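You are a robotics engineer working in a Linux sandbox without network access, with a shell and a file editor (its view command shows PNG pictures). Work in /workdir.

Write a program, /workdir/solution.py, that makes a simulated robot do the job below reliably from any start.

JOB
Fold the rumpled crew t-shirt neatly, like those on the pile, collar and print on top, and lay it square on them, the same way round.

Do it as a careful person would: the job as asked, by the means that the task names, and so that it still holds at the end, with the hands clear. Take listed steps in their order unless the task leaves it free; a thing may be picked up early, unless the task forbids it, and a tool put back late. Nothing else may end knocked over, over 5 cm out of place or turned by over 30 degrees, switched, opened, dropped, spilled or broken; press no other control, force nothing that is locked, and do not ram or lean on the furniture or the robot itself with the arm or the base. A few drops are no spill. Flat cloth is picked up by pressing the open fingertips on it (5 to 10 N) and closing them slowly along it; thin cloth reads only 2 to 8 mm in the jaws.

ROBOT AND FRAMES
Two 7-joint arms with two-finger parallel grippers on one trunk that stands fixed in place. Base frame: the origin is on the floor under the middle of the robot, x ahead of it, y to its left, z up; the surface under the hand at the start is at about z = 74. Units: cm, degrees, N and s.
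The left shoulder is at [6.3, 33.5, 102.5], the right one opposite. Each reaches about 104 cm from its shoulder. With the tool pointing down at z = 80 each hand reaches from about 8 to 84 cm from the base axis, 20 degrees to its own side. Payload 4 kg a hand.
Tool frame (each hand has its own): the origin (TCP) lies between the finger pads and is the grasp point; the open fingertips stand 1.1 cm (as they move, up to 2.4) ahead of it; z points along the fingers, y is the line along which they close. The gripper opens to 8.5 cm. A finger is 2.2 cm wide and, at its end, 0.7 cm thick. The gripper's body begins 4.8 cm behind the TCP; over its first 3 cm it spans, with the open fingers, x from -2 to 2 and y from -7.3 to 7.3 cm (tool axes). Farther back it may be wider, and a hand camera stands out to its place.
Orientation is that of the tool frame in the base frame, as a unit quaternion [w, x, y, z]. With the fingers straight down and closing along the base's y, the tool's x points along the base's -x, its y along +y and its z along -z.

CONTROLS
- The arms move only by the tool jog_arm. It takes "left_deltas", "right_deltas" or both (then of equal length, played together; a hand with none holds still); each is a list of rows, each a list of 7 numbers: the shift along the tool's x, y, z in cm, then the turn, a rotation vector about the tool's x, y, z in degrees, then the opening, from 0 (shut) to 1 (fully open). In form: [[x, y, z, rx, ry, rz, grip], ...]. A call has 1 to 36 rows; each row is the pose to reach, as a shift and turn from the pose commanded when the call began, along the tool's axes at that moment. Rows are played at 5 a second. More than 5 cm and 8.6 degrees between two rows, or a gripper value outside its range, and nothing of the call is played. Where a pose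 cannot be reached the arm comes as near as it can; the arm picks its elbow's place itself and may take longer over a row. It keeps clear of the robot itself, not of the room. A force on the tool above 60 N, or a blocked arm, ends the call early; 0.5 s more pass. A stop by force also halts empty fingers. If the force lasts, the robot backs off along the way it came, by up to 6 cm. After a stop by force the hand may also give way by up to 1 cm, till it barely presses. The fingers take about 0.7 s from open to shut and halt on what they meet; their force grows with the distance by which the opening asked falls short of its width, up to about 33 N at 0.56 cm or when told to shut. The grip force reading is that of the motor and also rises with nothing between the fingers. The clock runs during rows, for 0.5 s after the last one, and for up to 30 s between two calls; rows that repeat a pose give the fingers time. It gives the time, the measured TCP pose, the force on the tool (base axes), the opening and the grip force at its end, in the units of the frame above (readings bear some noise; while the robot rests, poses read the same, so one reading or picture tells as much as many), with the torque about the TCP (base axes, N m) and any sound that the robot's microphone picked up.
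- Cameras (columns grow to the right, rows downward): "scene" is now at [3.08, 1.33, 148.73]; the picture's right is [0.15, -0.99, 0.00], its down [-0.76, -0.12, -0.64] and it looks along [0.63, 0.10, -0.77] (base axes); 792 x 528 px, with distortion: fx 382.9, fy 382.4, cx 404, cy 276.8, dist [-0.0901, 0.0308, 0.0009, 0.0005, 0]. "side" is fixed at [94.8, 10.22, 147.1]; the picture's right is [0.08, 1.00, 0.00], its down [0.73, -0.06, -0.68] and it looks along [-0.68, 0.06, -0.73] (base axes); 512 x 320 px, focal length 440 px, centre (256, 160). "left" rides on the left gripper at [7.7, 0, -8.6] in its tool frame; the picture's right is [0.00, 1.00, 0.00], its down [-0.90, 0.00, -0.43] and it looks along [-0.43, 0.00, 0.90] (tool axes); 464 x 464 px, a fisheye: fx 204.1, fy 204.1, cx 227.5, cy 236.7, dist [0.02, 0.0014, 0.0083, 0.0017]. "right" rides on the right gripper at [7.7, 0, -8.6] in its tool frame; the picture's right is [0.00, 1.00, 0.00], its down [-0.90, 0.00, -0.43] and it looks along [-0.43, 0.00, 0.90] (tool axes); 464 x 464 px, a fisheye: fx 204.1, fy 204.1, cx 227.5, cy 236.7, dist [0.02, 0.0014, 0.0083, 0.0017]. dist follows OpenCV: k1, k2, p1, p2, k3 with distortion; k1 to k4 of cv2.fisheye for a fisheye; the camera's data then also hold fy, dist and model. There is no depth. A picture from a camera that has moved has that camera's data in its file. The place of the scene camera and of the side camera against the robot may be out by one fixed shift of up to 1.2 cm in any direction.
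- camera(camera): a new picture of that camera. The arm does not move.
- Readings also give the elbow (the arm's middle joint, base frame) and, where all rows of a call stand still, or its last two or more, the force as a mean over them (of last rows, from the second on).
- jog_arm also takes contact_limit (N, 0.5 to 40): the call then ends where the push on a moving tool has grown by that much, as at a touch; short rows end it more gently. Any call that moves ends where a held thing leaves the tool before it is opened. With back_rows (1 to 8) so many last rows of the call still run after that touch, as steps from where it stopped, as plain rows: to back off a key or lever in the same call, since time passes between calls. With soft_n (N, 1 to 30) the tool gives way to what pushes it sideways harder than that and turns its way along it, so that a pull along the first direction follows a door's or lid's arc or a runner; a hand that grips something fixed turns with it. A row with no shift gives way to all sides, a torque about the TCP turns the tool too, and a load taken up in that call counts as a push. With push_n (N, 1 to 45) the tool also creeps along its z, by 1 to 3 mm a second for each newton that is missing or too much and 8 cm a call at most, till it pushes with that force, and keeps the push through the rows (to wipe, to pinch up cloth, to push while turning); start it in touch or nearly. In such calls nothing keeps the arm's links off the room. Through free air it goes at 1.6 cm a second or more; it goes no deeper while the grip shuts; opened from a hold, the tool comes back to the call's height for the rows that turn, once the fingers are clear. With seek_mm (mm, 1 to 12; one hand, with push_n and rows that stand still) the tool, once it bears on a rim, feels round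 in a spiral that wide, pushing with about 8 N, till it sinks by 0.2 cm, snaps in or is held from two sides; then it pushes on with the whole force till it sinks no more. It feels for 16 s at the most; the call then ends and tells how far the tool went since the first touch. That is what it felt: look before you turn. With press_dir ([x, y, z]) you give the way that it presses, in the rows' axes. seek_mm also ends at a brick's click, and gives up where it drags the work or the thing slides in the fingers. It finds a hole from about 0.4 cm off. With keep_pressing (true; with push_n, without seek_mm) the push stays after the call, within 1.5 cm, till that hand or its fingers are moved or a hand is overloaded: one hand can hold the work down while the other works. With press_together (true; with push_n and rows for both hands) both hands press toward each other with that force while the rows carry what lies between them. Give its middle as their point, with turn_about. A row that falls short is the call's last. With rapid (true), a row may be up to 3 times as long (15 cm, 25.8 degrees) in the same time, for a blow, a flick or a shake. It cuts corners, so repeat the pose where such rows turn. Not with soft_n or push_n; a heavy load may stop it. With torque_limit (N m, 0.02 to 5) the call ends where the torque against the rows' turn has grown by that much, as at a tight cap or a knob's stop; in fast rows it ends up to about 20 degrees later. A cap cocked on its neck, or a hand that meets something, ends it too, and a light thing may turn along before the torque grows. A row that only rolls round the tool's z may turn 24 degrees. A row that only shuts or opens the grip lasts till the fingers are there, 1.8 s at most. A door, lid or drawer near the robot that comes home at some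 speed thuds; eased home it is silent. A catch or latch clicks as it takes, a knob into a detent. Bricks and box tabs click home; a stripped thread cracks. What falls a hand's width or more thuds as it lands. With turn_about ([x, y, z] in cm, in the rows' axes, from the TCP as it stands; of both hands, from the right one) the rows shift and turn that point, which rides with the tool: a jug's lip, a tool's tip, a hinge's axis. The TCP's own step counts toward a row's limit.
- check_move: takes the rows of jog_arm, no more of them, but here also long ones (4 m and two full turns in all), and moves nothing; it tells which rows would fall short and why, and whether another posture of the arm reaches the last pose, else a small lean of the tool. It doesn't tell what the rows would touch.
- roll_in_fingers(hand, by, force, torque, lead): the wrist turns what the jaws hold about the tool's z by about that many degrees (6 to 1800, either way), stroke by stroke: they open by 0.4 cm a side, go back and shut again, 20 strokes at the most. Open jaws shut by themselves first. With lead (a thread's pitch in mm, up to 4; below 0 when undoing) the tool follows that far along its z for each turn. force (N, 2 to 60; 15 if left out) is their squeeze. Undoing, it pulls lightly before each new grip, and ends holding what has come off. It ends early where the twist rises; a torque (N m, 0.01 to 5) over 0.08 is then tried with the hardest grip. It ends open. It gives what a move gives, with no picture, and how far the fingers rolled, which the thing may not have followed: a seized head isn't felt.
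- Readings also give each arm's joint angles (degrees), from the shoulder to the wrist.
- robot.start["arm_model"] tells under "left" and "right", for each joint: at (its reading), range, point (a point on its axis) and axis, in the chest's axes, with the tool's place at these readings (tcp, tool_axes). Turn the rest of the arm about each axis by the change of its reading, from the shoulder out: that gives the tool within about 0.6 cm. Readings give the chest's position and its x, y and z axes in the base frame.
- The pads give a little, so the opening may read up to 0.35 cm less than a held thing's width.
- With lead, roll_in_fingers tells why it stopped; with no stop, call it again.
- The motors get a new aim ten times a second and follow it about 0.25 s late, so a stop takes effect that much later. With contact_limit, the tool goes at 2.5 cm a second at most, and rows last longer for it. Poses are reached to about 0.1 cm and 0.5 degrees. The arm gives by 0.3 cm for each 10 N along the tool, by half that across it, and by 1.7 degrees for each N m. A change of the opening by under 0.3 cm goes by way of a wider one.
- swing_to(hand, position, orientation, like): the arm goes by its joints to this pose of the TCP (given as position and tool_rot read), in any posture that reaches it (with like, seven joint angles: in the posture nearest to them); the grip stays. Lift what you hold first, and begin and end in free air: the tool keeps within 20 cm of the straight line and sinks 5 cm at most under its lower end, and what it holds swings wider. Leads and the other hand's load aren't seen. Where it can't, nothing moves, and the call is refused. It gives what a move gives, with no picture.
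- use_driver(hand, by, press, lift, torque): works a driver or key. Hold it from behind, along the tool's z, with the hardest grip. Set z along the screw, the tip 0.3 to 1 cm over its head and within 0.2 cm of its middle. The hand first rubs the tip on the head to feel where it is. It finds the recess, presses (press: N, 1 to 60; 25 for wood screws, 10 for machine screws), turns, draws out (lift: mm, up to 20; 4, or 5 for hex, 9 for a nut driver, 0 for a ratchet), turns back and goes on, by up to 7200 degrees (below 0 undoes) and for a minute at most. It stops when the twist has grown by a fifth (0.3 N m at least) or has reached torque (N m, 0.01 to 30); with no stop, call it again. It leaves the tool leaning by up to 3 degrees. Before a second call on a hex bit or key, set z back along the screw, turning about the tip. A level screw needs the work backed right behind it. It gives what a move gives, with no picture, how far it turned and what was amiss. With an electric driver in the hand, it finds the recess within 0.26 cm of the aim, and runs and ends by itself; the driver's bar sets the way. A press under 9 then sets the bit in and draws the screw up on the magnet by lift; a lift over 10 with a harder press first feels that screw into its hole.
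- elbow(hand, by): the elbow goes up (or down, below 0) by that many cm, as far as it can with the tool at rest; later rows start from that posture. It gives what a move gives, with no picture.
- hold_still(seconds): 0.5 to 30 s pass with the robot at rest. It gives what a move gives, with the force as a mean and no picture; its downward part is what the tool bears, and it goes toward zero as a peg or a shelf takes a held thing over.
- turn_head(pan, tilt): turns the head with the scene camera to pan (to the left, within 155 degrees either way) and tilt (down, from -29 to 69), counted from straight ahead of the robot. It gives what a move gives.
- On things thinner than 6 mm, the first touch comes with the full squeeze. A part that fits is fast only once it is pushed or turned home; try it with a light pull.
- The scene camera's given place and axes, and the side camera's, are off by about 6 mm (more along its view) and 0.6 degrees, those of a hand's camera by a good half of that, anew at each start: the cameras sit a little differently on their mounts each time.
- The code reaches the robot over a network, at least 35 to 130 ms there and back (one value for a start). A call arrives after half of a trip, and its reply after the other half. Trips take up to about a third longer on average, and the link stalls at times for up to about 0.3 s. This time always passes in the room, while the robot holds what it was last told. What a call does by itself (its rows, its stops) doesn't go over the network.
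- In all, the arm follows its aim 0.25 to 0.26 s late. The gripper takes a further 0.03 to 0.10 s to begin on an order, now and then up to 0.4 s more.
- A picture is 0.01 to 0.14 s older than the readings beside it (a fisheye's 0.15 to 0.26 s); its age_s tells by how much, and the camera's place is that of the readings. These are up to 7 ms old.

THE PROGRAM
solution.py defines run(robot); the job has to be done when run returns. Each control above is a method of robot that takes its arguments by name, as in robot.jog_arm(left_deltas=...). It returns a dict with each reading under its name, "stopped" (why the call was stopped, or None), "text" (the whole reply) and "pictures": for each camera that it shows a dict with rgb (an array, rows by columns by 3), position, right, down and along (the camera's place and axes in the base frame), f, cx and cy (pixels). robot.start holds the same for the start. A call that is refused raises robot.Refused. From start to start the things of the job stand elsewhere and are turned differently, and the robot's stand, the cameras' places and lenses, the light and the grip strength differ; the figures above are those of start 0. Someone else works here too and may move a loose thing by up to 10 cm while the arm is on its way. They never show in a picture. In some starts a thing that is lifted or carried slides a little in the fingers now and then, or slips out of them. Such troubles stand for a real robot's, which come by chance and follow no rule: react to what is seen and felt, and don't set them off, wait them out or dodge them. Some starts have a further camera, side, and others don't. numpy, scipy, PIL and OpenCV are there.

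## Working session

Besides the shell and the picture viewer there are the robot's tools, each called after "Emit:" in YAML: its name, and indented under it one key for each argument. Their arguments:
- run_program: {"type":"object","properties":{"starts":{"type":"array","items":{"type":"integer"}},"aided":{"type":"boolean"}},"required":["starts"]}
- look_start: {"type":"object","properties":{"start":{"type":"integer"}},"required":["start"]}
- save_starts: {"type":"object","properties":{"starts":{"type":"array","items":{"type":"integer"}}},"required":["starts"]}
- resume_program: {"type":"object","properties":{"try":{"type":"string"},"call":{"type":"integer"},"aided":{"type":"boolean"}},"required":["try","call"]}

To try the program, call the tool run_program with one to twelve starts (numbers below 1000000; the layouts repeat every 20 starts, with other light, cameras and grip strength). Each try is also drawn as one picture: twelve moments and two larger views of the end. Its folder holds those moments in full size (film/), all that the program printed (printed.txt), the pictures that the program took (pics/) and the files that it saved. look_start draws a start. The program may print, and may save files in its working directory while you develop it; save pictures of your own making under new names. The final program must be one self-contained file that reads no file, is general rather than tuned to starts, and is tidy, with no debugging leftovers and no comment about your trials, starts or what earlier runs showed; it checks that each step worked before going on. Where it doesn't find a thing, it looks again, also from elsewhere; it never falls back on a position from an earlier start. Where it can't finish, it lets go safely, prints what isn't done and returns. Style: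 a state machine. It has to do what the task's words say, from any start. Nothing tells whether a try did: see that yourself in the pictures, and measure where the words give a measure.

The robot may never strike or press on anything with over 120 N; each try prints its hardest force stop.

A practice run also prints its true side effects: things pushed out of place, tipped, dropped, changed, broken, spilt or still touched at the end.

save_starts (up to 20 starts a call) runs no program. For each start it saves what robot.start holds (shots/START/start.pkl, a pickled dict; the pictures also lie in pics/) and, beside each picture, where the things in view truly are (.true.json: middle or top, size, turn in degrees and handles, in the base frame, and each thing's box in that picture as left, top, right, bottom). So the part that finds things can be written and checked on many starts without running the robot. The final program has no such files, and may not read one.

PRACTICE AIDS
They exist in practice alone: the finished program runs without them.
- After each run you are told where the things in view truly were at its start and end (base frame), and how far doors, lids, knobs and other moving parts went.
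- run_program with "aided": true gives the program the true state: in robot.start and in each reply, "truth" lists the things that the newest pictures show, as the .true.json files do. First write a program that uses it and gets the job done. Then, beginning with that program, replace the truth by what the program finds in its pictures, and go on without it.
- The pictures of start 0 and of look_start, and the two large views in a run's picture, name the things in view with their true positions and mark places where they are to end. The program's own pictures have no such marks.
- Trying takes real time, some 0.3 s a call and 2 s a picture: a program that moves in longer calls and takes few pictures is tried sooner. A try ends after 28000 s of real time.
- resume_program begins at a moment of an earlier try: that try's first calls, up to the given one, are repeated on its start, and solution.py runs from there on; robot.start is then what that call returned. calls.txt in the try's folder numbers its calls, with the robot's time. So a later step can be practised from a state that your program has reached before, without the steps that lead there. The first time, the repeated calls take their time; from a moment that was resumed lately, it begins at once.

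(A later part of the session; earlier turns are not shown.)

View /tmp/m0.png

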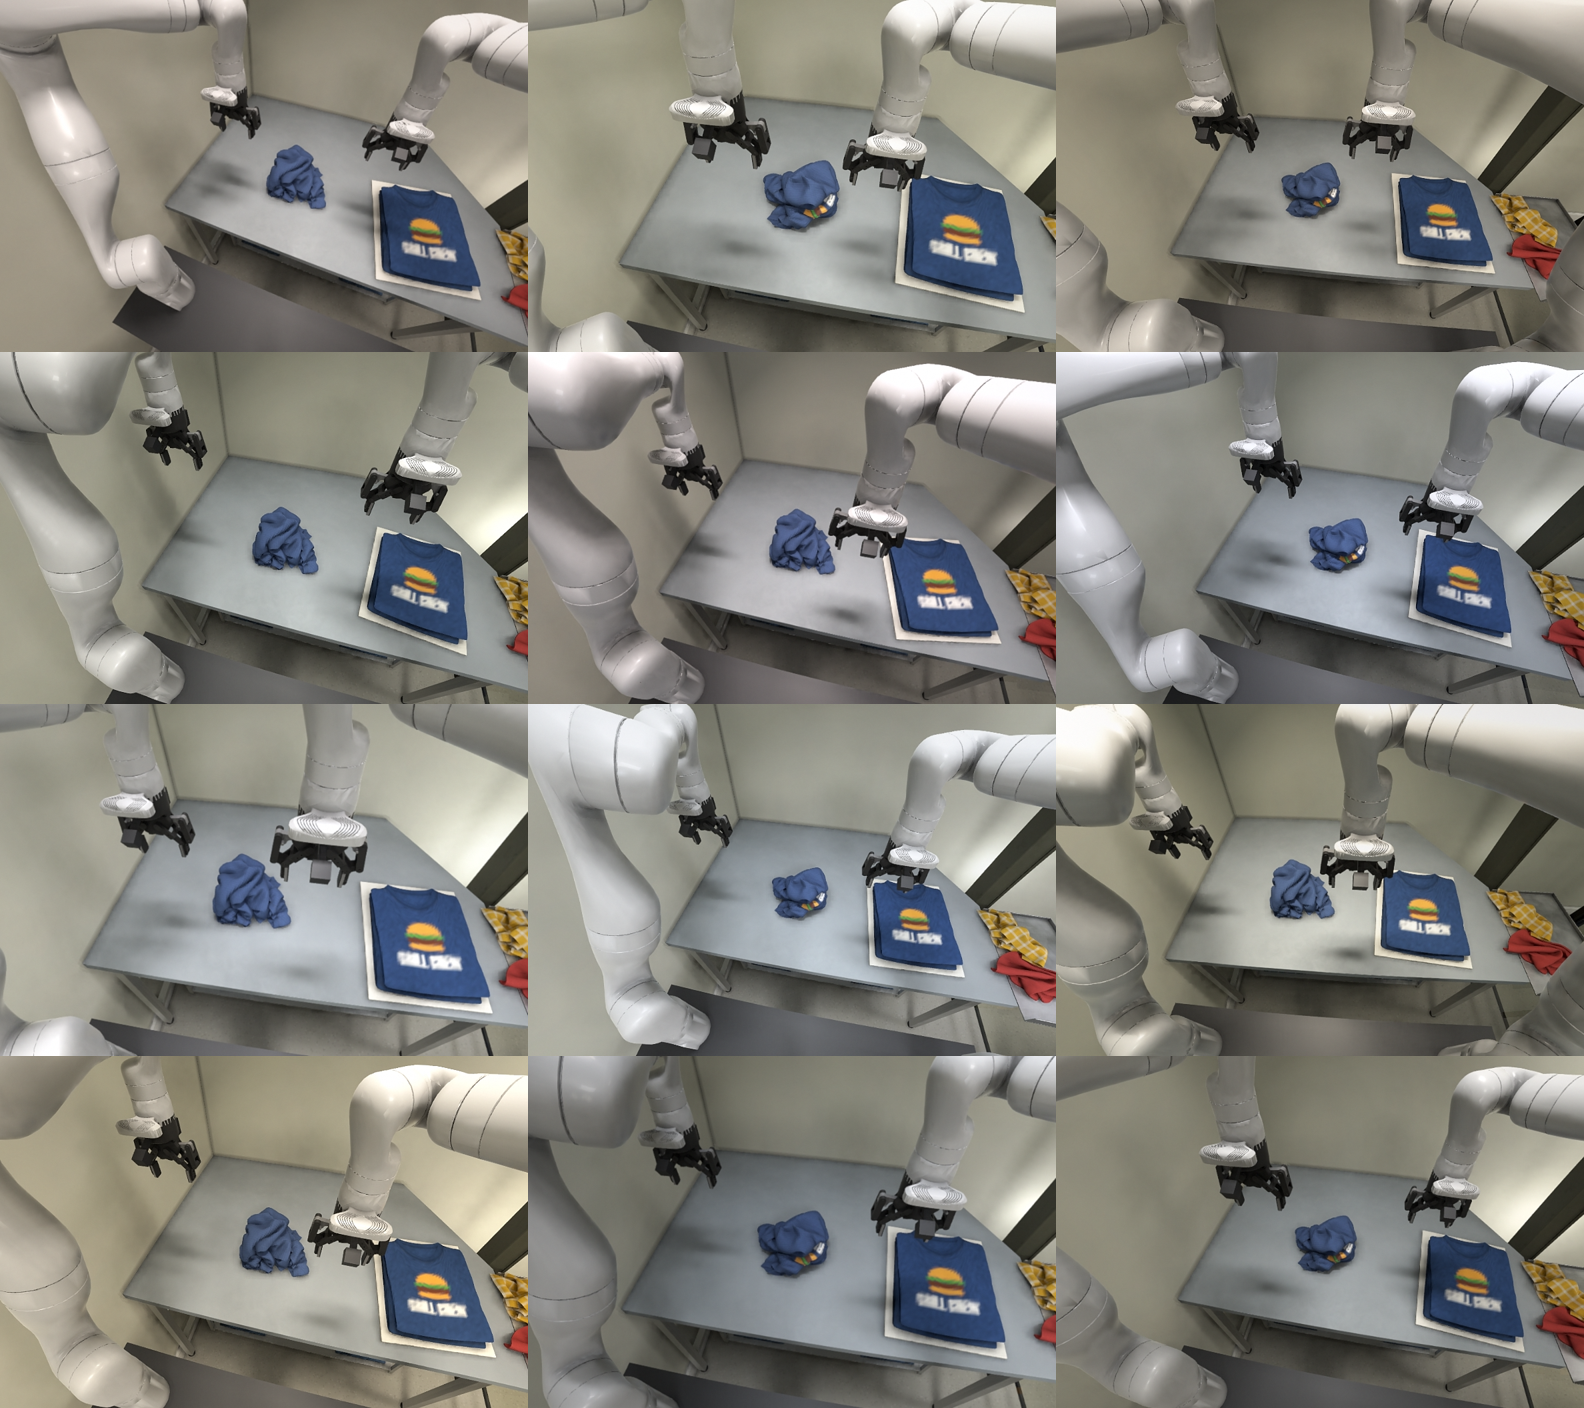

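```bash
mkdir -p /workdir/dev; cd /workdir/dev; cat > cam.py <<'EOF'
import numpy as np, cv2, json, pickle
from PIL import Image
def load(path):
    p=json.load(open(path+'.json')); p={k:(np.array(v) if isinstance(v,list) else v) for k,v in p.items()}
    p['rgb']=np.array(Image.open(path+'.png').convert('RGB')); return p
def project(p,P):
    P=np.asarray(P,float); d=P-p['position']
    x=d@p['right']; y=d@p['down']; z=d@p['along']
    f=p['f']; fy=p.get('fy',f); m=p.get('model')
    if m=='fisheye':
        r=np.hypot(x,y)+1e-9; th=np.arctan2(r,z); k=p['dist']; t2=th*th
        td=th*(1+t2*(k[0]+t2*(k[1]+t2*(k[2]+t2*k[3]))))
        u=x/r*td; v=y/r*td; ok=td*f<226
    else:
        ok=z>1; z=np.maximum(z,1); u=x/z; v=y/z
        if m=='radial':
            k=p['dist']; r2=u*u+v*v; g=1+r2*(k[0]+r2*(k[1]+r2*k[4])); ok&=r2<3
            u,v=u*g+2*k[2]*u*v+k[3]*(r2+2*u*u), v*g+k[2]*(r2+2*v*v)+2*k[3]*u*v
    return np.stack([u*f+p['cx'],v*fy+p['cy']],-1),ok
def top(p,z=74.,x0=20,x1=125,y0=-85,y1=70,s=6):
    X=x1-(np.arange(int((x1-x0)*s))+.5)/s; Y=y1-(np.arange(int((y1-y0)*s))+.5)/s
    P=np.stack(np.broadcast_arrays(X[:,None],Y[None,:],z),-1)
    uv,ok=project(p,P); uv[~ok]=-10
    return cv2.remap(p['rgb'],uv[...,0].astype('f4'),uv[...,1].astype('f4'),cv2.INTER_CUBIC)
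def grid(im,x0=20,x1=125,y0=-85,y1=70,s=6,step=10):
    im=im.copy()
    for x in range(-200,200,step):
        r=int((x1-x)*s)
        if 0<=r<im.shape[0]:
            im[r,::4]=(255,255,0); cv2.putText(im,str(x),(2,r-2),0,.4,(255,255,0),1)
        c=int((y1-x)*s)
        if 0<=c<im.shape[1]:
            im[::4,c]=(255,255,0); cv2.putText(im,str(x),(c+2,12),0,.4,(255,255,0),1)
    return im
EOF
python3 -c "
from cam import *
a=[grid(top(load(f'../shots/{i}/pics/000_{c}'),s=5),s=5) for i,c in [(22,'scene'),(0,'right'),(0,'left'),(18,'scene')]]
Image.fromarray(np.vstack([np.hstack(a[:2]),np.hstack(a[2:])])).save('/tmp/a.png')
"
```

```text
(no output)
```

View /tmp/a.png

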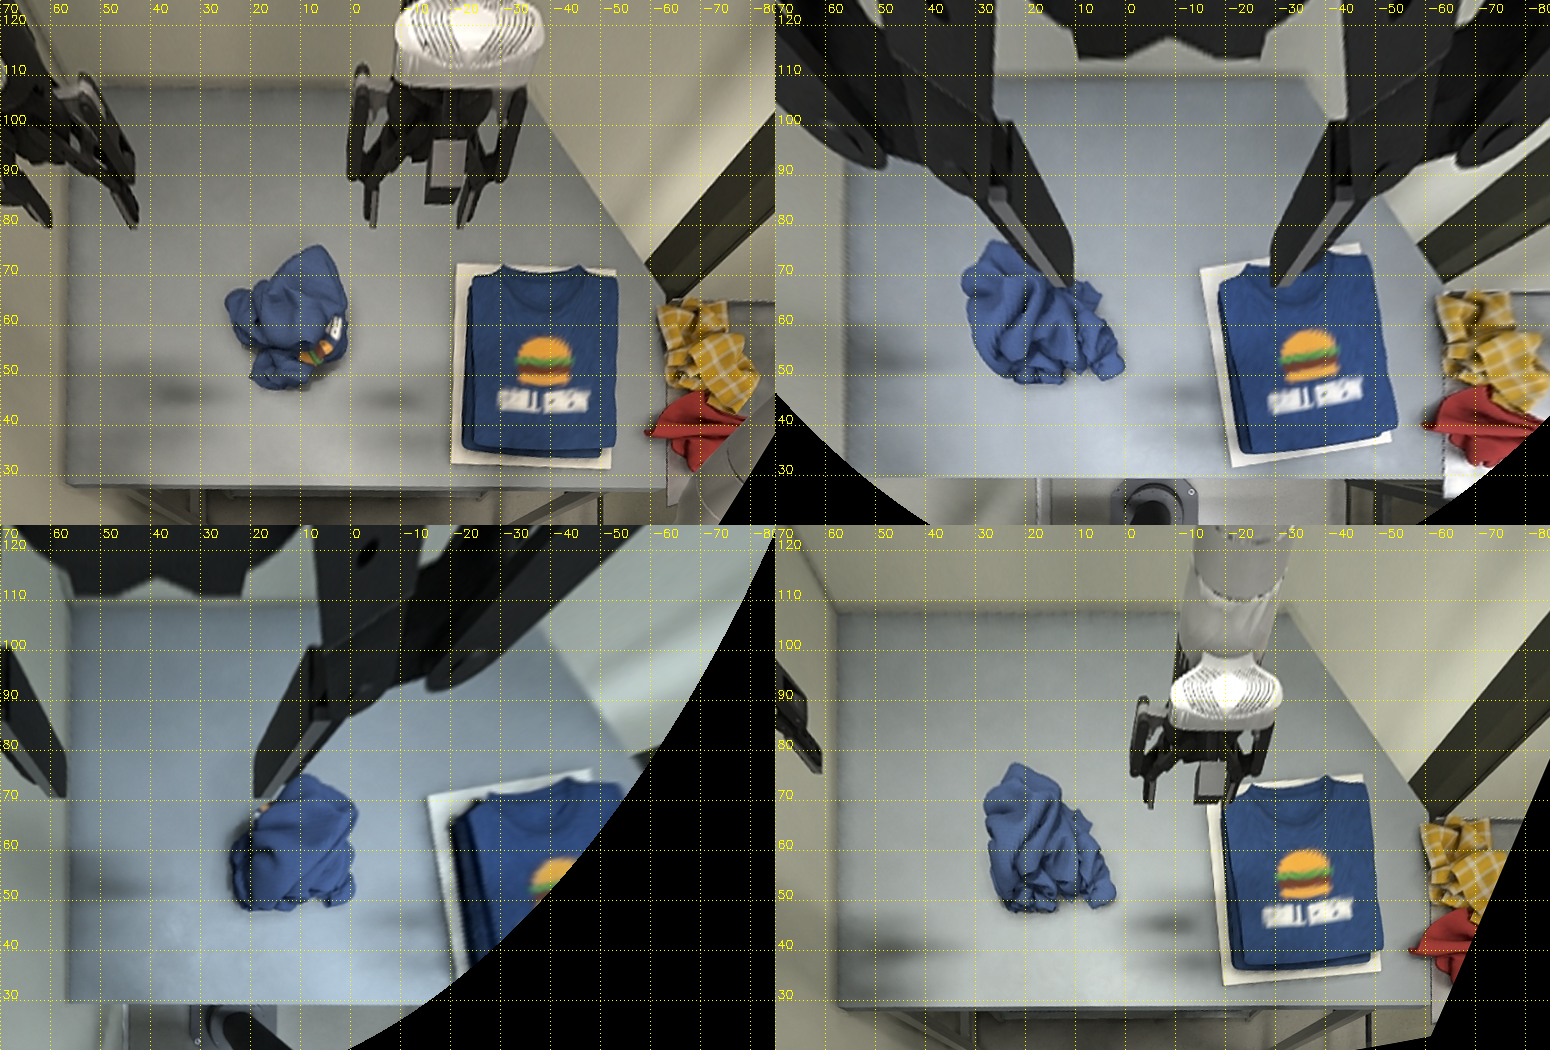

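```bash
cd /workdir/dev; cat > lib.py <<'EOF'
import time
import numpy as np, cv2
from scipy.spatial.transform import Rotation as Rot
HANDS=('left','right')
def down(yaw=0., lean=0., lean_dir=0.):
    """fingers down; yaw turns about base z; lean tips the finger direction toward lean_dir (deg)"""
    R=Rot.from_euler('z',yaw,degrees=True)*Rot.from_quat([0,1,0,0])
    a=np.radians(lean_dir)
    return Rot.from_rotvec(np.radians(lean)*np.array([np.sin(a),-np.cos(a),0]))*R
class Bot:
    def __init__(s,robot):
        s.r=robot; s.last=robot.start; s.t0=time.time()
        s.grip={h:(1. if robot.start[h+'_finger_gap']>7 else 0. if robot.start[h+'_finger_gap']<1.5 else robot.start[h+'_finger_gap']/8.5) for h in HANDS}
    def pos(s,h): return np.array(s.last[h+'_position'],float)
    def rot(s,h):
        w,x,y,z=s.last[h+'_tool_rot']; return Rot.from_quat([x,y,z,w])
    def note(s,tag):
        L=s.last
        print(f"[{tag}] t={L['clock']:.1f} real={time.time()-s.t0:.0f} stop={L['stopped']}",*[f"| {h[0]} {L[h+'_position']} F{L[h+'_ft_force']} gap {L[h+'_finger_gap']}" for h in HANDS],flush=True)
        if 'truth' in L:
            T=L['truth']; T=T['things'] if isinstance(T,dict) else T
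            for t in T:
                if 'own_corners' in t: print('     ',{k:v for k,v in t.items() if k not in('name','box')})
    def path(s,legs,step=4.5,turn=8.,tag='',**kw):
        """legs: list of dict hand->(pos|None,rot|None,grip|None), optional 'n' rows, 'step'"""
        hands=[h for h in HANDS if any(h in l for l in legs)]
        cur={h:(s.pos(h),s.rot(h),s.grip[h]) for h in hands}; rows={h:[] for h in hands}
        for l in legs:
            nx={}
            for h in hands:
                g=l.get(h,(None,None,None)); g=tuple(g)+(None,)*(3-len(g))
                nx[h]=tuple(cur[h][i] if g[i] is None else (np.array(g[i],float) if i==0 else g[i]) for i in range(3))
            n=max([l.get('n',1)]+[int(np.ceil(max(np.linalg.norm(nx[h][0]-cur[h][0])/l.get('step',step),np.degrees((cur[h][1].inv()*nx[h][1]).magnitude())/turn)-1e-6)) for h in hands])
            for h in hands:
                rv=(cur[h][1].inv()*nx[h][1]).as_rotvec()
                for i in range(1,n+1):
                    t=i/n; rows[h].append((cur[h][0]*(1-t)+nx[h][0]*t,cur[h][1]*Rot.from_rotvec(rv*t),cur[h][2]*(1-t)+nx[h][2]*t if l.get('ramp') else nx[h][2]))
            cur=nx
        N=len(rows[hands[0]])
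        for a in range(0,N,36):
            args={}
            for h in hands:
                p0,R0=s.pos(h),s.rot(h)
                args[h+'_deltas']=[[*map(float,R0.inv().apply(p-p0)),*map(float,np.degrees((R0.inv()*R).as_rotvec())),float(g)] for p,R,g in rows[h][a:a+36]]
                s.grip[h]=rows[h][a:a+36][-1][2]
            s.last=s.r.jog_arm(**args,**kw); s.note(tag)
            if s.last['stopped']: print(s.last['text']); break
        return s.last
    def go(s,tag='',step=4.5,n=1,ramp=False,**kw):
        leg={h:kw.pop(h) for h in HANDS if h in kw}; leg['n']=n; leg['ramp']=ramp
        return s.path([leg],step=step,tag=tag,**kw)
    def cam(s,c):
        r=s.r.camera(camera=c); s.last={**s.last,**r}; s.note('cam '+c); return r['pictures'][c]
    def head(s,pan,tilt):
        s.last=s.r.turn_head(pan=pan,tilt=tilt); s.note('head'); return s.last
    def wait(s,t):
        s.last=s.r.hold_still(seconds=t); s.note('wait'); return s.last
EOF
cat > e1.py <<'EOF'
def run(robot):
    b=Bot(robot)
    print(robot.start.get('truth'))
    r=b.go(left=([57,14,95],down(0)),right=([45,-30,112],down(0)),tag='over')
    print(r.keys(), list(r['pictures'])); print(r['text'])
    b.go(left=([57,14,82],),tag='down')
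    b.go(left=(None,None,0),n=4,tag='shut')
    b.go(left=([57,14,120],),tag='lift')
    b.cam('scene')
    b.go(left=([57,14,150],down(0,60,0)),tag='lift')
    b.head(10,25)
    b.cam('scene'); b.cam('side')
    b.wait(2)
EOF
cat lib.py e1.py > ../solution.py
```

```text
(no output)
```

Emit:
run_program:
  starts: [0]
  aided: true

```text
start 0: the program ran to its end; ended at 17 s after 10 calls; force stops 0; side effects: crew tee is still touched; picture: runs/003_start0/film.png
truly, at the start (base frame, cm): blue crew t-shirt middle [57.7, 14.7, 78.4], its own corners (two of the hem, then the upper outer ends) [[48.3, 13.9, 74.4], [58.7, 16.6, 74.2], [49.6, 2.2, 75.2], [50.8, 20.7, 74.1]], the middle of its top edge [68.6, 11.6, 74.5], 12% lying open; folded crew t-shirt middle [54.3, -33.7, 77.7], turned -79.0 degrees; folded crew t-shirt middle [54.5, -32.5, 75.7], turned -82.0 degrees; shirt board middle [54.1, -33.5, 74.4], turned -81.0 degrees
truly, at the end (base frame, cm): blue crew t-shirt middle [61.2, 15.5, 134.6], its own corners (two of the hem, then the upper outer ends) [[60.7, 11.8, 125.4], [63.6, 12.9, 136.8], [63.8, 10.0, 120.9], [56.9, 20.5, 111.2]], the middle of its top edge [67.0, 14.2, 117.1], 8% lying open; folded crew t-shirt middle [54.3, -33.7, 77.7], turned -79.0 degrees; folded crew t-shirt middle [54.5, -32.5, 75.7], turned -82.0 degrees; shirt board middle [54.1, -33.5, 74.4], turned -81.0 degrees
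'centre': [56.2, 15.5, 98.0], 'corners': [[66.6, 16.3, 112.7], [61.7, 25.5, 77.4], [44.1, 13.7, 90.6], [49.7, 6.1, 106.5]], 'top_z': 119.2, 'own_corners': [[47.8, 8.0, 93.5], [56.2, 11.5, 100.0], [54.7, 11.6, 81.6], [47.6, 17.4, 77.5]], 'lies_open': 0.09, 'neck': [59.4, 16.4, 78.0]}
[lift] t=12.5 real=158 stop=None | l [56.96, 13.93, 150.12] F[-0.1, 0.5, -1.6] gap 1.06 | r [45.02, -29.9, 111.91] F[0.3, 0.2, 0.4] gap 8.51
      {'centre': [61.2, 15.4, 134.6], 'corners': [[71.6, 10.4, 115.9], [61.3, 23.9, 115.6], [50.7, 14.7, 122.5], [60.0, 6.0, 138.8]], 'top_z': 157.0, 'own_corners': [[60.4, 11.8, 125.4], [63.6, 12.9, 136.8], [63.9, 10.1, 120.9], [56.9, 20.1, 111.3]], 'lies_open': 0.08, 'neck': [67.0, 14.3, 117.1]}
[head] t=13.9 real=181 stop=None | l [56.94, 13.98, 150.08] F[0.6, -0.4, -1.7] gap 1.06 | r [45.02, -29.91, 111.92] F[0.1, -0.1, 0.2] gap 8.51
      {'centre': [61.2, 15.5, 134.6], 'corners': [[71.6, 10.3, 115.9], [61.6, 24.0, 115.6], [50.9, 14.8, 122.4], [60.0, 6.1, 138.7]], 'top_z': 157.0, 'own_corners': [[60.6, 11.9, 125.4], [63.6, 12.9, 136.8], [63.8, 10.0, 120.9], [56.9, 20.6, 111.3]], 'lies_open': 0.08, 'neck': [67.0, 14.2, 117.1]}
[cam scene] t=13.9 real=183 stop=None | l [56.94, 13.98, 150.08] F[0.6, -0.4, -1.7] gap 1.06 | r [45.02, -29.91, 111.92] F[0.1, -0.1, 0.2] gap 8.51
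      {'centre': [61.3, 15.5, 134.6], 'corners': [[71.6, 10.3, 115.9], [61.6, 24.0, 115.6], [50.9, 14.8, 122.4], [60.0, 6.1, 138.8]], 'top_z': 157.0, 'own_corners': [[60.6, 11.8, 125.4], [63.6, 12.9, 136.8], [63.9, 10.0, 120.9], [56.8, 20.6, 111.3]], 'lies_open': 0.08, 'neck': [67.0, 14.2, 117.1]}
[cam side] t=13.9 real=185 stop=None | l [56.94, 13.98, 150.08] F[0.6, -0.4, -1.7] gap 1.06 | r [45.02, -29.91, 111.92] F[0.1, -0.1, 0.2] gap 8.51
      {'centre': [61.3, 15.5, 134.6], 'corners': [[71.7, 10.3, 115.9], [61.6, 24.0, 115.6], [50.9, 14.7, 122.4], [60.0, 6.1, 138.8]], 'top_z': 157.0, 'own_corners': [[60.7, 11.8, 125.4], [63.6, 12.9, 136.8], [63.9, 10.0, 120.9], [56.9, 20.6, 111.2]], 'lies_open': 0.08, 'neck': [67.1, 14.2, 117.1]}
[wait] t=16.6 real=215 stop=None | l [56.94, 13.98, 150.08] F[-1.0, 0.5, -1.6] gap 1.06 | r [45.02, -29.91, 111.92] F[0.6, 0.1, 0.8] gap 8.51
      {'centre': [61.2, 15.5, 134.6], 'corners': [[71.6, 10.3, 115.9], [61.6, 24.0, 115.6], [50.9, 14.7, 122.4], [60.0, 6.1, 138.8]], 'top_z': 157.0, 'own_corners': [[60.7, 11.8, 125.4], [63.6, 12.9, 136.8], [63.8, 10.0, 120.9], [56.9, 20.5, 111.2]], 'lies_open': 0.08, 'neck': [67.0, 14.2, 117.1]}
```

```bash
cd /workdir; ls -R runs/003_start0 | head -70; cat runs/003_start0/calls.txt; cut -c1-250 runs/003_start0/printed.txt
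```

```text
runs/003_start0:
calls.txt
film
film.png
pics
printed.txt
solution.py

runs/003_start0/film:
00_0s.png
01_0s.png
02_8s.png
03_8s.png
04_8s.png
05_10s.png
06_10s.png
07_14s.png
08_14s.png
09_14s.png
10_17s.png
11_17s.png

runs/003_start0/pics:
000_left.json
000_left.png
000_right.json
000_right.png
000_scene.json
000_scene.png
000_side.json
000_side.png
006_scene.json
006_scene.png
009_scene.json
009_scene.png
010_side.json
010_side.png
1 2.8 s jog_arm
2 4.7 s jog_arm
3 7.8 s jog_arm
4 10.1 s jog_arm
5 10.1 s camera
6 12.5 s jog_arm
7 13.9 s turn_head
8 13.9 s camera
9 14.0 s camera
10 16.6 s hold_still
[{'name': 'blue crew t-shirt', 'centre': [57.7, 14.7, 78.4], 'corners': [[68.6, 7.6, 75.0], [64.0, 22.3, 80.1], [48.6, 21.8, 74.3], [51.1, 0.2, 74.7]], 'top_z': 88.4, 'own_corners': [[48.3, 13.9, 74.4], [58.7, 16.6, 74.2], [49.6, 2.2, 75.2], [50.8, 2
[over] t=2.8 real=2 stop=None | l [56.91, 14.1, 95.21] F[0.6, 0.1, 0.8] gap 8.51 | r [45.01, -29.9, 111.92] F[0.0, -0.3, -0.5] gap 8.51
      {'centre': [57.7, 14.7, 78.4], 'corners': [[68.6, 7.6, 75.0], [64.0, 22.3, 80.1], [48.6, 21.8, 74.3], [51.1, 0.2, 74.7]], 'top_z': 88.4, 'own_corners': [[48.3, 13.9, 74.4], [58.7, 16.6, 74.2], [49.6, 2.2, 75.2], [50.8, 20.7, 74.1]], 'lies_open'
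dict_keys(['stopped', 'text', 'clock', 'left_position', 'left_tool_rot', 'left_ft_force', 'left_ft_torque', 'left_finger_gap', 'left_grip_force', 'left_joint angles', 'left_elbow', 'right_position', 'right_tool_rot', 'right_ft_force', 'right_ft_torqu
clock: 2.8
left_position: [56.91, 14.1, 95.21]
left_tool_rot: [0.001, 0.001, 1.0, 0.0]
left_ft_force: [0.6, 0.1, 0.8]
left_ft_torque: [0.02, 0.02, 0.03]
left_finger_gap: 8.51
left_grip_force: 0.1
left_joint angles: [47.8, 43.3, 54.2, 75.0, -34.6, 78.5, -174.8]
left_elbow: [25.89, 11.92, 132.62]
right_position: [45.01, -29.9, 111.92]
right_tool_rot: [0.0, 0.0, 1.0, 0.0]
right_ft_force: [0.0, -0.3, -0.5]
right_ft_torque: [0.03, -0.02, -0.01]
right_finger_gap: 8.51
right_grip_force: 0.0
right_joint angles: [-10.0, 11.6, -18.3, 80.7, 3.6, 88.3, 171.9]
right_elbow: [13.95, -35.02, 143.81]
left joints allow a turn about the tool's z of: [360.0, -10.0]
right joints allow a turn about the tool's z of: [360.0, 0.0]
chest position: [-0.0, -0.0, 102.49]
chest axes: [[1.0, 0.0, 0.0], [0.0, 1.0, 0.0], [0.0, 0.0, 1.0]]
head pan, tilt: [8.7, 50.6]
[down] t=4.7 real=15 stop=None | l [57.12, 13.87, 81.71] F[-0.3, 0.1, 1.0] gap 8.51 | r [45.02, -29.91, 111.92] F[-0.3, 0.2, -0.8] gap 8.51
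      {'centre': [57.7, 14.8, 77.9], 'corners': [[68.6, 7.6, 75.0], [63.7, 23.0, 79.2], [48.5, 21.8, 77.8], [51.2, 0.2, 74.7]], 'top_z': 86.7, 'own_corners': [[48.3, 13.9, 74.4], [58.8, 16.7, 74.2], [49.7, 2.1, 75.1], [50.8, 20.7, 74.1]], 'lies_open'
[shut] t=7.8 real=82 stop=None | l [57.07, 13.87, 81.81] F[-0.3, 0.9, 1.0] gap 1.11 | r [45.02, -29.91, 111.92] F[-0.4, 0.0, 0.8] gap 8.51
      {'centre': [57.7, 14.6, 77.7], 'corners': [[68.7, 7.5, 75.0], [64.8, 21.5, 79.1], [48.6, 21.9, 74.3], [51.5, 0.0, 74.7]], 'top_z': 86.6, 'own_corners': [[48.2, 13.9, 74.2], [58.7, 16.7, 74.2], [49.9, 1.9, 75.2], [50.7, 20.7, 74.1]], 'lies_open'
[lift] t=10.1 real=118 stop=None | l [56.78, 14.29, 114.49] F[-0.1, 0.5, -1.1] gap 1.06 | r [45.01, -29.91, 111.92] F[-0.4, 0.3, 0.2] gap 8.51
      {'centre': [56.1, 15.6, 98.0], 'corners': [[65.9, 13.8, 84.4], [62.4, 25.2, 77.5], [44.1, 13.5, 90.6], [49.7, 6.1, 106.5]], 'top_z': 119.2, 'own_corners': [[48.0, 8.0, 93.4], [56.2, 11.6, 99.9], [54.7, 11.9, 81.5], [47.5, 17.2, 77.7]], 'lies_op
[cam scene] t=10.1 real=120 stop=None | l [56.78, 14.29, 114.49] F[-0.1, 0.5, -1.1] gap 1.06 | r [45.01, -29.91, 111.92] F[-0.4, 0.3, 0.2] gap 8.51
      {'centre': [56.2, 15.5, 98.0], 'corners': [[66.6, 16.3, 112.7], [61.7, 25.5, 77.4], [44.1, 13.7, 90.6], [49.7, 6.1, 106.5]], 'top_z': 119.2, 'own_corners': [[47.8, 8.0, 93.5], [56.2, 11.5, 100.0], [54.7, 11.6, 81.6], [47.6, 17.4, 77.5]], 'lies_
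[lift] t=12.5 real=158 stop=None | l [56.96, 13.93, 150.12] F[-0.1, 0.5, -1.6] gap 1.06 | r [45.02, -29.9, 111.91] F[0.3, 0.2, 0.4] gap 8.51
      {'centre': [61.2, 15.4, 134.6], 'corners': [[71.6, 10.4, 115.9], [61.3, 23.9, 115.6], [50.7, 14.7, 122.5], [60.0, 6.0, 138.8]], 'top_z': 157.0, 'own_corners': [[60.4, 11.8, 125.4], [63.6, 12.9, 136.8], [63.9, 10.1, 120.9], [56.9, 20.1, 111.3]],
[head] t=13.9 real=181 stop=None | l [56.94, 13.98, 150.08] F[0.6, -0.4, -1.7] gap 1.06 | r [45.02, -29.91, 111.92] F[0.1, -0.1, 0.2] gap 8.51
      {'centre': [61.2, 15.5, 134.6], 'corners': [[71.6, 10.3, 115.9], [61.6, 24.0, 115.6], [50.9, 14.8, 122.4], [60.0, 6.1, 138.7]], 'top_z': 157.0, 'own_corners': [[60.6, 11.9, 125.4], [63.6, 12.9, 136.8], [63.8, 10.0, 120.9], [56.9, 20.6, 111.3]],
[cam scene] t=13.9 real=183 stop=None | l [56.94, 13.98, 150.08] F[0.6, -0.4, -1.7] gap 1.06 | r [45.02, -29.91, 111.92] F[0.1, -0.1, 0.2] gap 8.51
      {'centre': [61.3, 15.5, 134.6], 'corners': [[71.6, 10.3, 115.9], [61.6, 24.0, 115.6], [50.9, 14.8, 122.4], [60.0, 6.1, 138.8]], 'top_z': 157.0, 'own_corners': [[60.6, 11.8, 125.4], [63.6, 12.9, 136.8], [63.9, 10.0, 120.9], [56.8, 20.6, 111.3]],
[cam side] t=13.9 real=185 stop=None | l [56.94, 13.98, 150.08] F[0.6, -0.4, -1.7] gap 1.06 | r [45.02, -29.91, 111.92] F[0.1, -0.1, 0.2] gap 8.51
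      {'centre': [61.3, 15.5, 134.6], 'corners': [[71.7, 10.3, 115.9], [61.6, 24.0, 115.6], [50.9, 14.7, 122.4], [60.0, 6.1, 138.8]], 'top_z': 157.0, 'own_corners': [[60.7, 11.8, 125.4], [63.6, 12.9, 136.8], [63.9, 10.0, 120.9], [56.9, 20.6, 111.2]],
[wait] t=16.6 real=215 stop=None | l [56.94, 13.98, 150.08] F[-1.0, 0.5, -1.6] gap 1.06 | r [45.02, -29.91, 111.92] F[0.6, 0.1, 0.8] gap 8.51
      {'centre': [61.2, 15.5, 134.6], 'corners': [[71.6, 10.3, 115.9], [61.6, 24.0, 115.6], [50.9, 14.7, 122.4], [60.0, 6.1, 138.8]], 'top_z': 157.0, 'own_corners': [[60.7, 11.8, 125.4], [63.6, 12.9, 136.8], [63.8, 10.0, 120.9], [56.9, 20.5, 111.2]],
```

View /workdir/runs/003_start0/film.png

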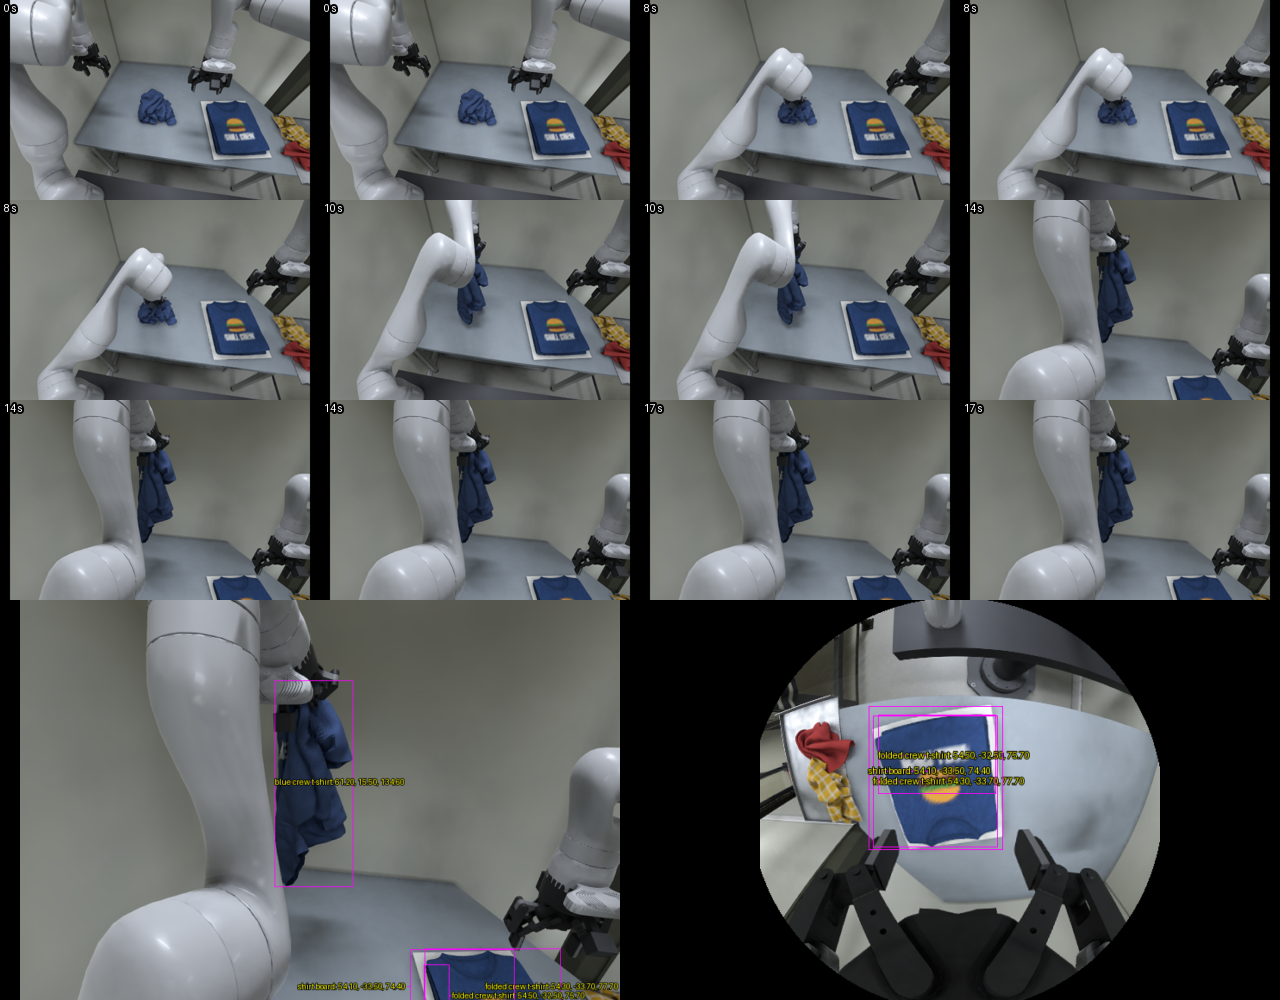

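```bash
which gcc g++ cc clang tcc rustc go as ld make node java; python3 --version; python3 -c "
import pkgutil; print(sorted(m.name for m in pkgutil.iter_modules() if 'site-packages' in str(m.module_finder) or 'dist-packages' in str(m.module_finder)))"; lscpu | head -20; cd /workdir; python3 -c "
from PIL import Image
a=Image.open('runs/003_start0/pics/006_scene.png');b=Image.open('runs/003_start0/pics/009_scene.png');c=Image.open('runs/003_start0/pics/010_side.png')
im=Image.new('RGB',(1584,528+320));im.paste(a,(0,0));im.paste(b,(792,0));im.paste(c,(0,528));im.save('/tmp/a.png')"
```

```text
Python 3.13.15
['OpenGL', 'PIL', 'absl', 'etils', 'fsspec', 'glfw', 'importlib_resources', 'mujoco', 'numpy', 'scipy', 'typing_extensions', 'zipp']which: no gcc in (/usr/local/sbin:/usr/local/bin:/usr/sbin:/usr/bin:/sbin:/bin)
which: no g++ in (/usr/local/sbin:/usr/local/bin:/usr/sbin:/usr/bin:/sbin:/bin)
which: no cc in (/usr/local/sbin:/usr/local/bin:/usr/sbin:/usr/bin:/sbin:/bin)
which: no clang in (/usr/local/sbin:/usr/local/bin:/usr/sbin:/usr/bin:/sbin:/bin)
which: no tcc in (/usr/local/sbin:/usr/local/bin:/usr/sbin:/usr/bin:/sbin:/bin)
which: no rustc in (/usr/local/sbin:/usr/local/bin:/usr/sbin:/usr/bin:/sbin:/bin)
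which: no go in (/usr/local/sbin:/usr/local/bin:/usr/sbin:/usr/bin:/sbin:/bin)
which: no as in (/usr/local/sbin:/usr/local/bin:/usr/sbin:/usr/bin:/sbin:/bin)
which: no ld in (/usr/local/sbin:/usr/local/bin:/usr/sbin:/usr/bin:/sbin:/bin)
which: no make in (/usr/local/sbin:/usr/local/bin:/usr/sbin:/usr/bin:/sbin:/bin)
which: no node in (/usr/local/sbin:/usr/local/bin:/usr/sbin:/usr/bin:/sbin:/bin)
which: no java in (/usr/local/sbin:/usr/local/bin:/usr/sbin:/usr/bin:/sbin:/bin)
bash: lscpu: command not found
```

View /tmp/a.png

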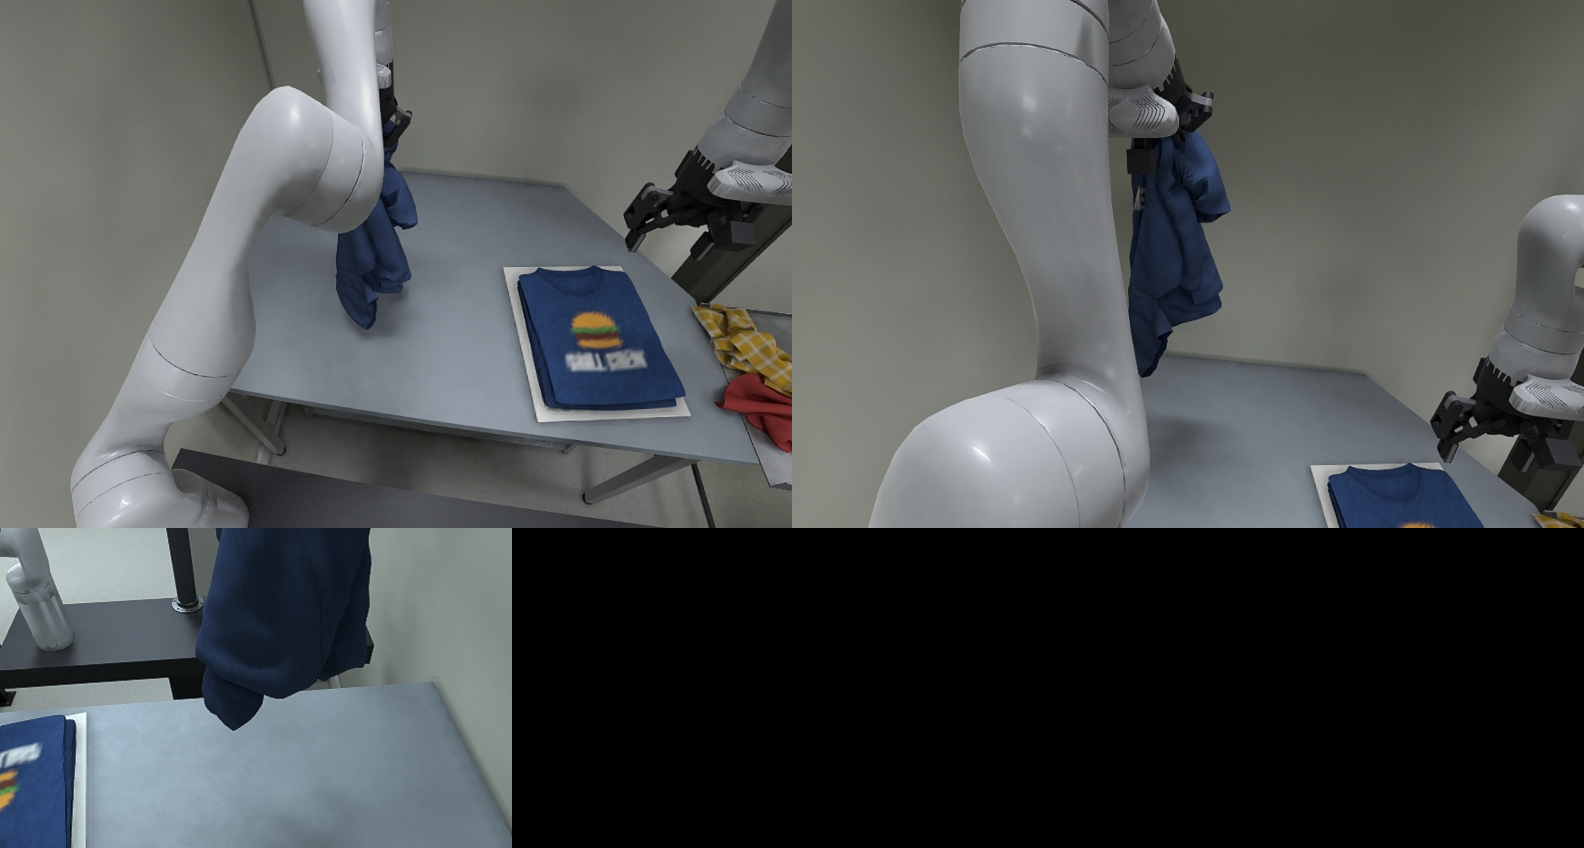

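```bash
cd /workdir/dev; cat > kin.py <<'EOF'
class Arm:
    def __init__(s,m,chest):
        s.q0=np.array(m['at']); s.lim=np.array(m['range']); s.P=np.array(m['point'])+chest
        s.A=np.array(m['axis']); s.A/=np.linalg.norm(s.A,axis=1)[:,None]
        s.tcp=np.array(m['tcp'])+chest; s.R0=Rot.from_matrix(np.array(m['tool_axes']).T).as_matrix()
    def fk(s,q):
        Rs=Rot.from_rotvec(s.A*np.radians(np.asarray(q)-s.q0)[:,None]).as_matrix()
        R=np.eye(3); t=np.zeros(3); P=[];A=[]
        for i in range(7):
            P.append(R@s.P[i]+t); A.append(R@s.A[i])
            t=t+R@(s.P[i]-Rs[i]@s.P[i]); R=R@Rs[i]
        return R@s.tcp+t,R@s.R0,np.array(P),np.array(A)
    def ik(s,p,R,q,elbow=None,iters=80):
        q=np.array(q,float); Rm=R.as_matrix()
        for it in range(iters):
            tp,tR,P,A=s.fk(q)
            e=np.r_[p-tp,30*Rot.from_matrix(Rm@tR.T).as_rotvec()]
            J=np.vstack([np.cross(A,tp-P).T,30*A.T])
            Ji=J.T@np.linalg.inv(J@J.T+4*np.eye(6))
            dq=Ji@e
            if elbow is not None and it<iters-10:
                Je=np.zeros((3,7)); Je[:,:3]=np.cross(A[:3],P[3]-P[:3]).T
                n=np.linalg.svd(J)[2][-1]; v=Je@n
                dq+=n*np.clip(.5*v@(elbow-P[3])/(v@v+20),-.15,.15)
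            elif np.linalg.norm(e)<.05: break
            dq*=min(1,.3/(np.abs(dq).max()+1e-9))
            q=np.clip(q+np.degrees(dq),s.lim[:,0]+2,s.lim[:,1]-2)
        return q,np.linalg.norm(e)
EOF
cat > t1.py <<'EOF'
exec(open('lib.py').read()); exec(open('kin.py').read())
import pickle
np.set_printoptions(precision=1,suppress=True,linewidth=200)
s=pickle.load(open('../shots/0/start.pkl','rb'))
A={h:Arm(s['arm_model'][h],np.array(s['chest position'])) for h in HANDS}
if __name__=='__main__':
    print(A['left'].fk([47.8, 43.3, 54.2, 75.0, -34.6, 78.5, -174.8])[0])
    for h in HANDS:
        print(A[h].fk([0]*7)[:3])
        for yaw in (0,90,-90,180):
            for q7 in (-170,0,170):
                sg=1 if h=='left' else -1
                q,e=A[h].ik(np.array([55,20*sg,80]),down(yaw),[0,40,0,80,0,60,q7],elbow=np.array([25,40*sg,140]))
                if e<.3: print(h,yaw,q,A[h].fk(q)[2][3])
    for i in range(20):
        t=pickle.load(open(f'../shots/{i}/start.pkl','rb')); print(i,t['left_joint angles'],t['right_joint angles'],t['left_position'],t['right_position'])
EOF
python3 t1.py; python3 -c "import mujoco; print(mujoco.__version__)"
```

```text
[56.9 14.1 95.2]
(array([  6. ,  32.9, 206.9]), array([[-1.,  0.,  0.],
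       [-0., -1.,  0.],
       [ 0.,  0.,  1.]]), array([[  6. ,  33. ,  89.6],
       [  6. ,  33.5, 102.5],
       [  6. ,  34.2, 123.5],
       [  6. ,  33.5, 144.6],
       [  6. ,  32.9, 165.4],
       [  6. ,  32.9, 176. ],
       [  6. ,  32.9, 192.7]]))
left 0 [  0.   45.8 -24.4  91.8  23.7  47.5 145.9] [ 36.   33.6 132. ]
left 0 [  0.   45.8 -24.4  91.8  23.7  47.5 145.9] [ 36.   33.6 132. ]
left 90 [ -0.   45.8 -24.4  91.8  23.7  47.5  55.9] [ 36.   33.6 132. ]
left 90 [ -0.   45.8 -24.4  91.8  23.7  47.5  55.9] [ 36.   33.6 132. ]
left -90 [   0.    45.8  -24.4   91.9   23.7   47.5 -124.1] [ 36.   33.6 132. ]
left -90 [   0.    45.8  -24.4   91.9   23.7   47.5 -124.1] [ 36.   33.6 132. ]
left 180 [ -0.   45.8 -24.4  91.9  23.7  47.5 -34.1] [ 36.   33.6 132. ]
left 180 [ -0.   45.8 -24.4  91.9  23.7  47.5 -34.1] [ 36.   33.6 132. ]
left 180 [ -0.   45.8 -24.4  91.9  23.7  47.5 -34.1] [ 36.   33.6 132. ]
(array([  6. , -32.9, 207. ]), array([[-1., -0.,  0.],
       [ 0., -1., -0.],
       [ 0., -0.,  1.]]), array([[  6. , -33. ,  89.6],
       [  6. , -33.5, 102.5],
       [  6. , -34.2, 123.5],
       [  6. , -33.5, 144.6],
       [  6. , -32.9, 165.4],
       [  6. , -32.9, 176. ],
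       [  6. , -32.9, 192.8]]))
right 0 [ -0.   45.8 -24.4  91.9  23.7  47.5 145.9] [ 36.  -33.6 132. ]
right 0 [ -0.   45.8 -24.4  91.9  23.7  47.5 145.9] [ 36.  -33.6 132. ]
right 90 [  -0.    45.8  -24.4   91.9   23.7   47.5 -124.1] [ 36.  -33.6 132. ]
right 90 [  -0.    45.8  -24.4   91.9   23.7   47.5 -124.1] [ 36.  -33.6 132. ]
right -90 [ -0.   45.8 -24.4  91.9  23.7  47.5  55.9] [ 36.  -33.6 132. ]
right -90 [ -0.   45.8 -24.4  91.9  23.7  47.5  55.9] [ 36.  -33.6 132. ]
right 180 [ -0.   45.8 -24.4  91.9  23.7  47.5 -34.1] [ 36.  -33.6 132. ]
right 180 [ -0.   45.8 -24.4  91.9  23.7  47.5 -34.1] [ 36.  -33.6 132. ]
right 180 [ -0.   45.8 -24.4  91.9  23.7  47.5 -34.1] [ 36.  -33.6 132. ]
0 [32.8, 24.7, 62.4, 78.8, -21.8, 89.1, -152.3] [16.0, 21.6, -23.9, 70.9, 8.6, 89.2, 141.5] [49.87, 37.97, 108.83] [45.02, -9.3, 110.4]
1 [-7.2, 16.7, -22.3, 82.6, 6.3, 82.0, 164.8] [12.0, 20.1, -25.8, 76.6, 8.6, 85.3, 142.9] [47.59, 26.24, 107.57] [44.6, -11.22, 108.64]
2 [-8.9, 16.5, -23.0, 86.3, 6.5, 78.6, 165.5] [7.7, 22.3, -32.4, 82.2, 12.0, 78.9, 139.4] [47.16, 27.04, 105.78] [44.64, -10.97, 104.66]
3 [-42.3, 27.8, -73.0, 88.8, 26.7, 83.2, 147.9] [13.7, 22.3, -26.0, 78.8, 9.7, 81.0, 140.5] [45.69, 29.48, 105.59] [44.98, -9.57, 105.78]
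4 [-29.5, 25.8, -61.6, 80.3, 22.6, 86.9, 149.2] [5.4, 21.6, -34.4, 82.4, 12.2, 79.8, 139.9] [47.79, 25.92, 108.23] [44.45, -11.81, 105.32]
5 [22.7, 18.7, 49.6, 92.6, -14.6, 75.4, -150.9] [23.2, 23.5, -17.2, 67.8, 6.8, 89.7, 141.0] [46.07, 42.54, 103.2] [45.51, -6.67, 110.09]
6 [44.3, 17.4, 66.1, 87.5, -15.9, 85.4, -157.8] [16.1, 21.1, -22.9, 70.8, 8.0, 89.7, 142.3] [45.33, 35.7, 108.86] [44.96, -9.68, 110.79]
7 [4.6, 14.4, 23.0, 83.1, -5.6, 83.5, -161.6] [38.0, 17.0, -6.6, 84.3, 1.9, 78.8, 135.4] [46.6, 41.96, 108.63] [37.44, -3.72, 105.72]
8 [9.5, 17.5, 24.7, 79.9, -7.2, 84.2, -165.1] [19.9, 22.3, -19.7, 70.1, 7.3, 88.8, 141.6] [49.21, 38.85, 108.31] [45.25, -8.12, 109.99]
9 [-42.3, 26.4, -72.4, 86.4, 25.1, 85.5, 149.7] [22.1, 22.2, -17.0, 67.1, 6.4, 91.5, 142.3] [45.58, 29.59, 107.32] [45.28, -7.85, 111.49]
10 [-19.5, 17.7, -34.1, 92.8, 10.3, 72.7, 163.6] [21.0, 22.7, -17.6, 75.7, 6.7, 82.6, 141.8] [46.16, 28.64, 102.49] [45.3, -7.96, 106.46]
11 [31.4, 23.4, 61.0, 86.7, -20.5, 82.0, -149.6] [20.7, 21.2, -17.4, 66.8, 6.2, 92.9, 143.4] [48.32, 40.01, 105.34] [45.1, -8.96, 112.46]
12 [32.0, 28.4, 73.8, 82.6, -27.2, 89.0, -139.8] [42.0, 16.2, -1.4, 75.3, 0.4, 88.5, 136.6] [48.34, 42.76, 107.4] [37.43, -3.44, 111.15]
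13 [17.4, 21.7, 33.6, 87.7, -12.3, 74.3, -162.4] [18.3, 23.4, -21.1, 79.5, 8.4, 78.6, 140.5] [50.36, 37.34, 101.85] [45.23, -8.19, 104.11]
14 [-42.7, 29.4, -64.3, 86.0, 26.6, 81.1, 157.2] [19.5, 21.8, -19.2, 71.5, 7.0, 87.8, 142.3] [48.73, 34.7, 103.94] [45.16, -8.66, 109.59]
15 [-40.7, 29.0, -76.2, 83.2, 28.1, 89.4, 146.1] [0.8, 33.1, -39.5, 72.2, 20.4, 81.6, 141.6] [46.13, 28.67, 108.59] [52.63, -13.42, 102.67]
16 [12.2, 22.4, 37.5, 85.0, -13.8, 77.2, -153.7] [34.5, 16.8, -10.9, 84.4, 3.2, 79.1, 134.5] [49.91, 43.19, 103.19] [37.39, -4.13, 105.93]
17 [-18.0, 21.8, -39.8, 88.2, 14.2, 75.2, 156.5] [12.1, 19.3, -25.0, 73.9, 8.0, 88.5, 143.9] [47.93, 25.6, 102.9] [44.48, -11.7, 110.58]
18 [-62.3, 26.6, -90.8, 85.1, 26.7, 94.7, 153.8] [13.6, 24.2, -28.0, 80.4, 11.4, 78.1, 138.2] [41.28, 35.34, 112.29] [45.17, -8.57, 103.67]
19 [61.8, 20.7, 89.7, 88.1, -20.7, 91.6, -152.7] [33.6, 16.4, -10.8, 87.8, 3.1, 76.1, 135.3] [42.6, 33.77, 111.36] [37.3, -5.01, 104.43]
3.10.0
```

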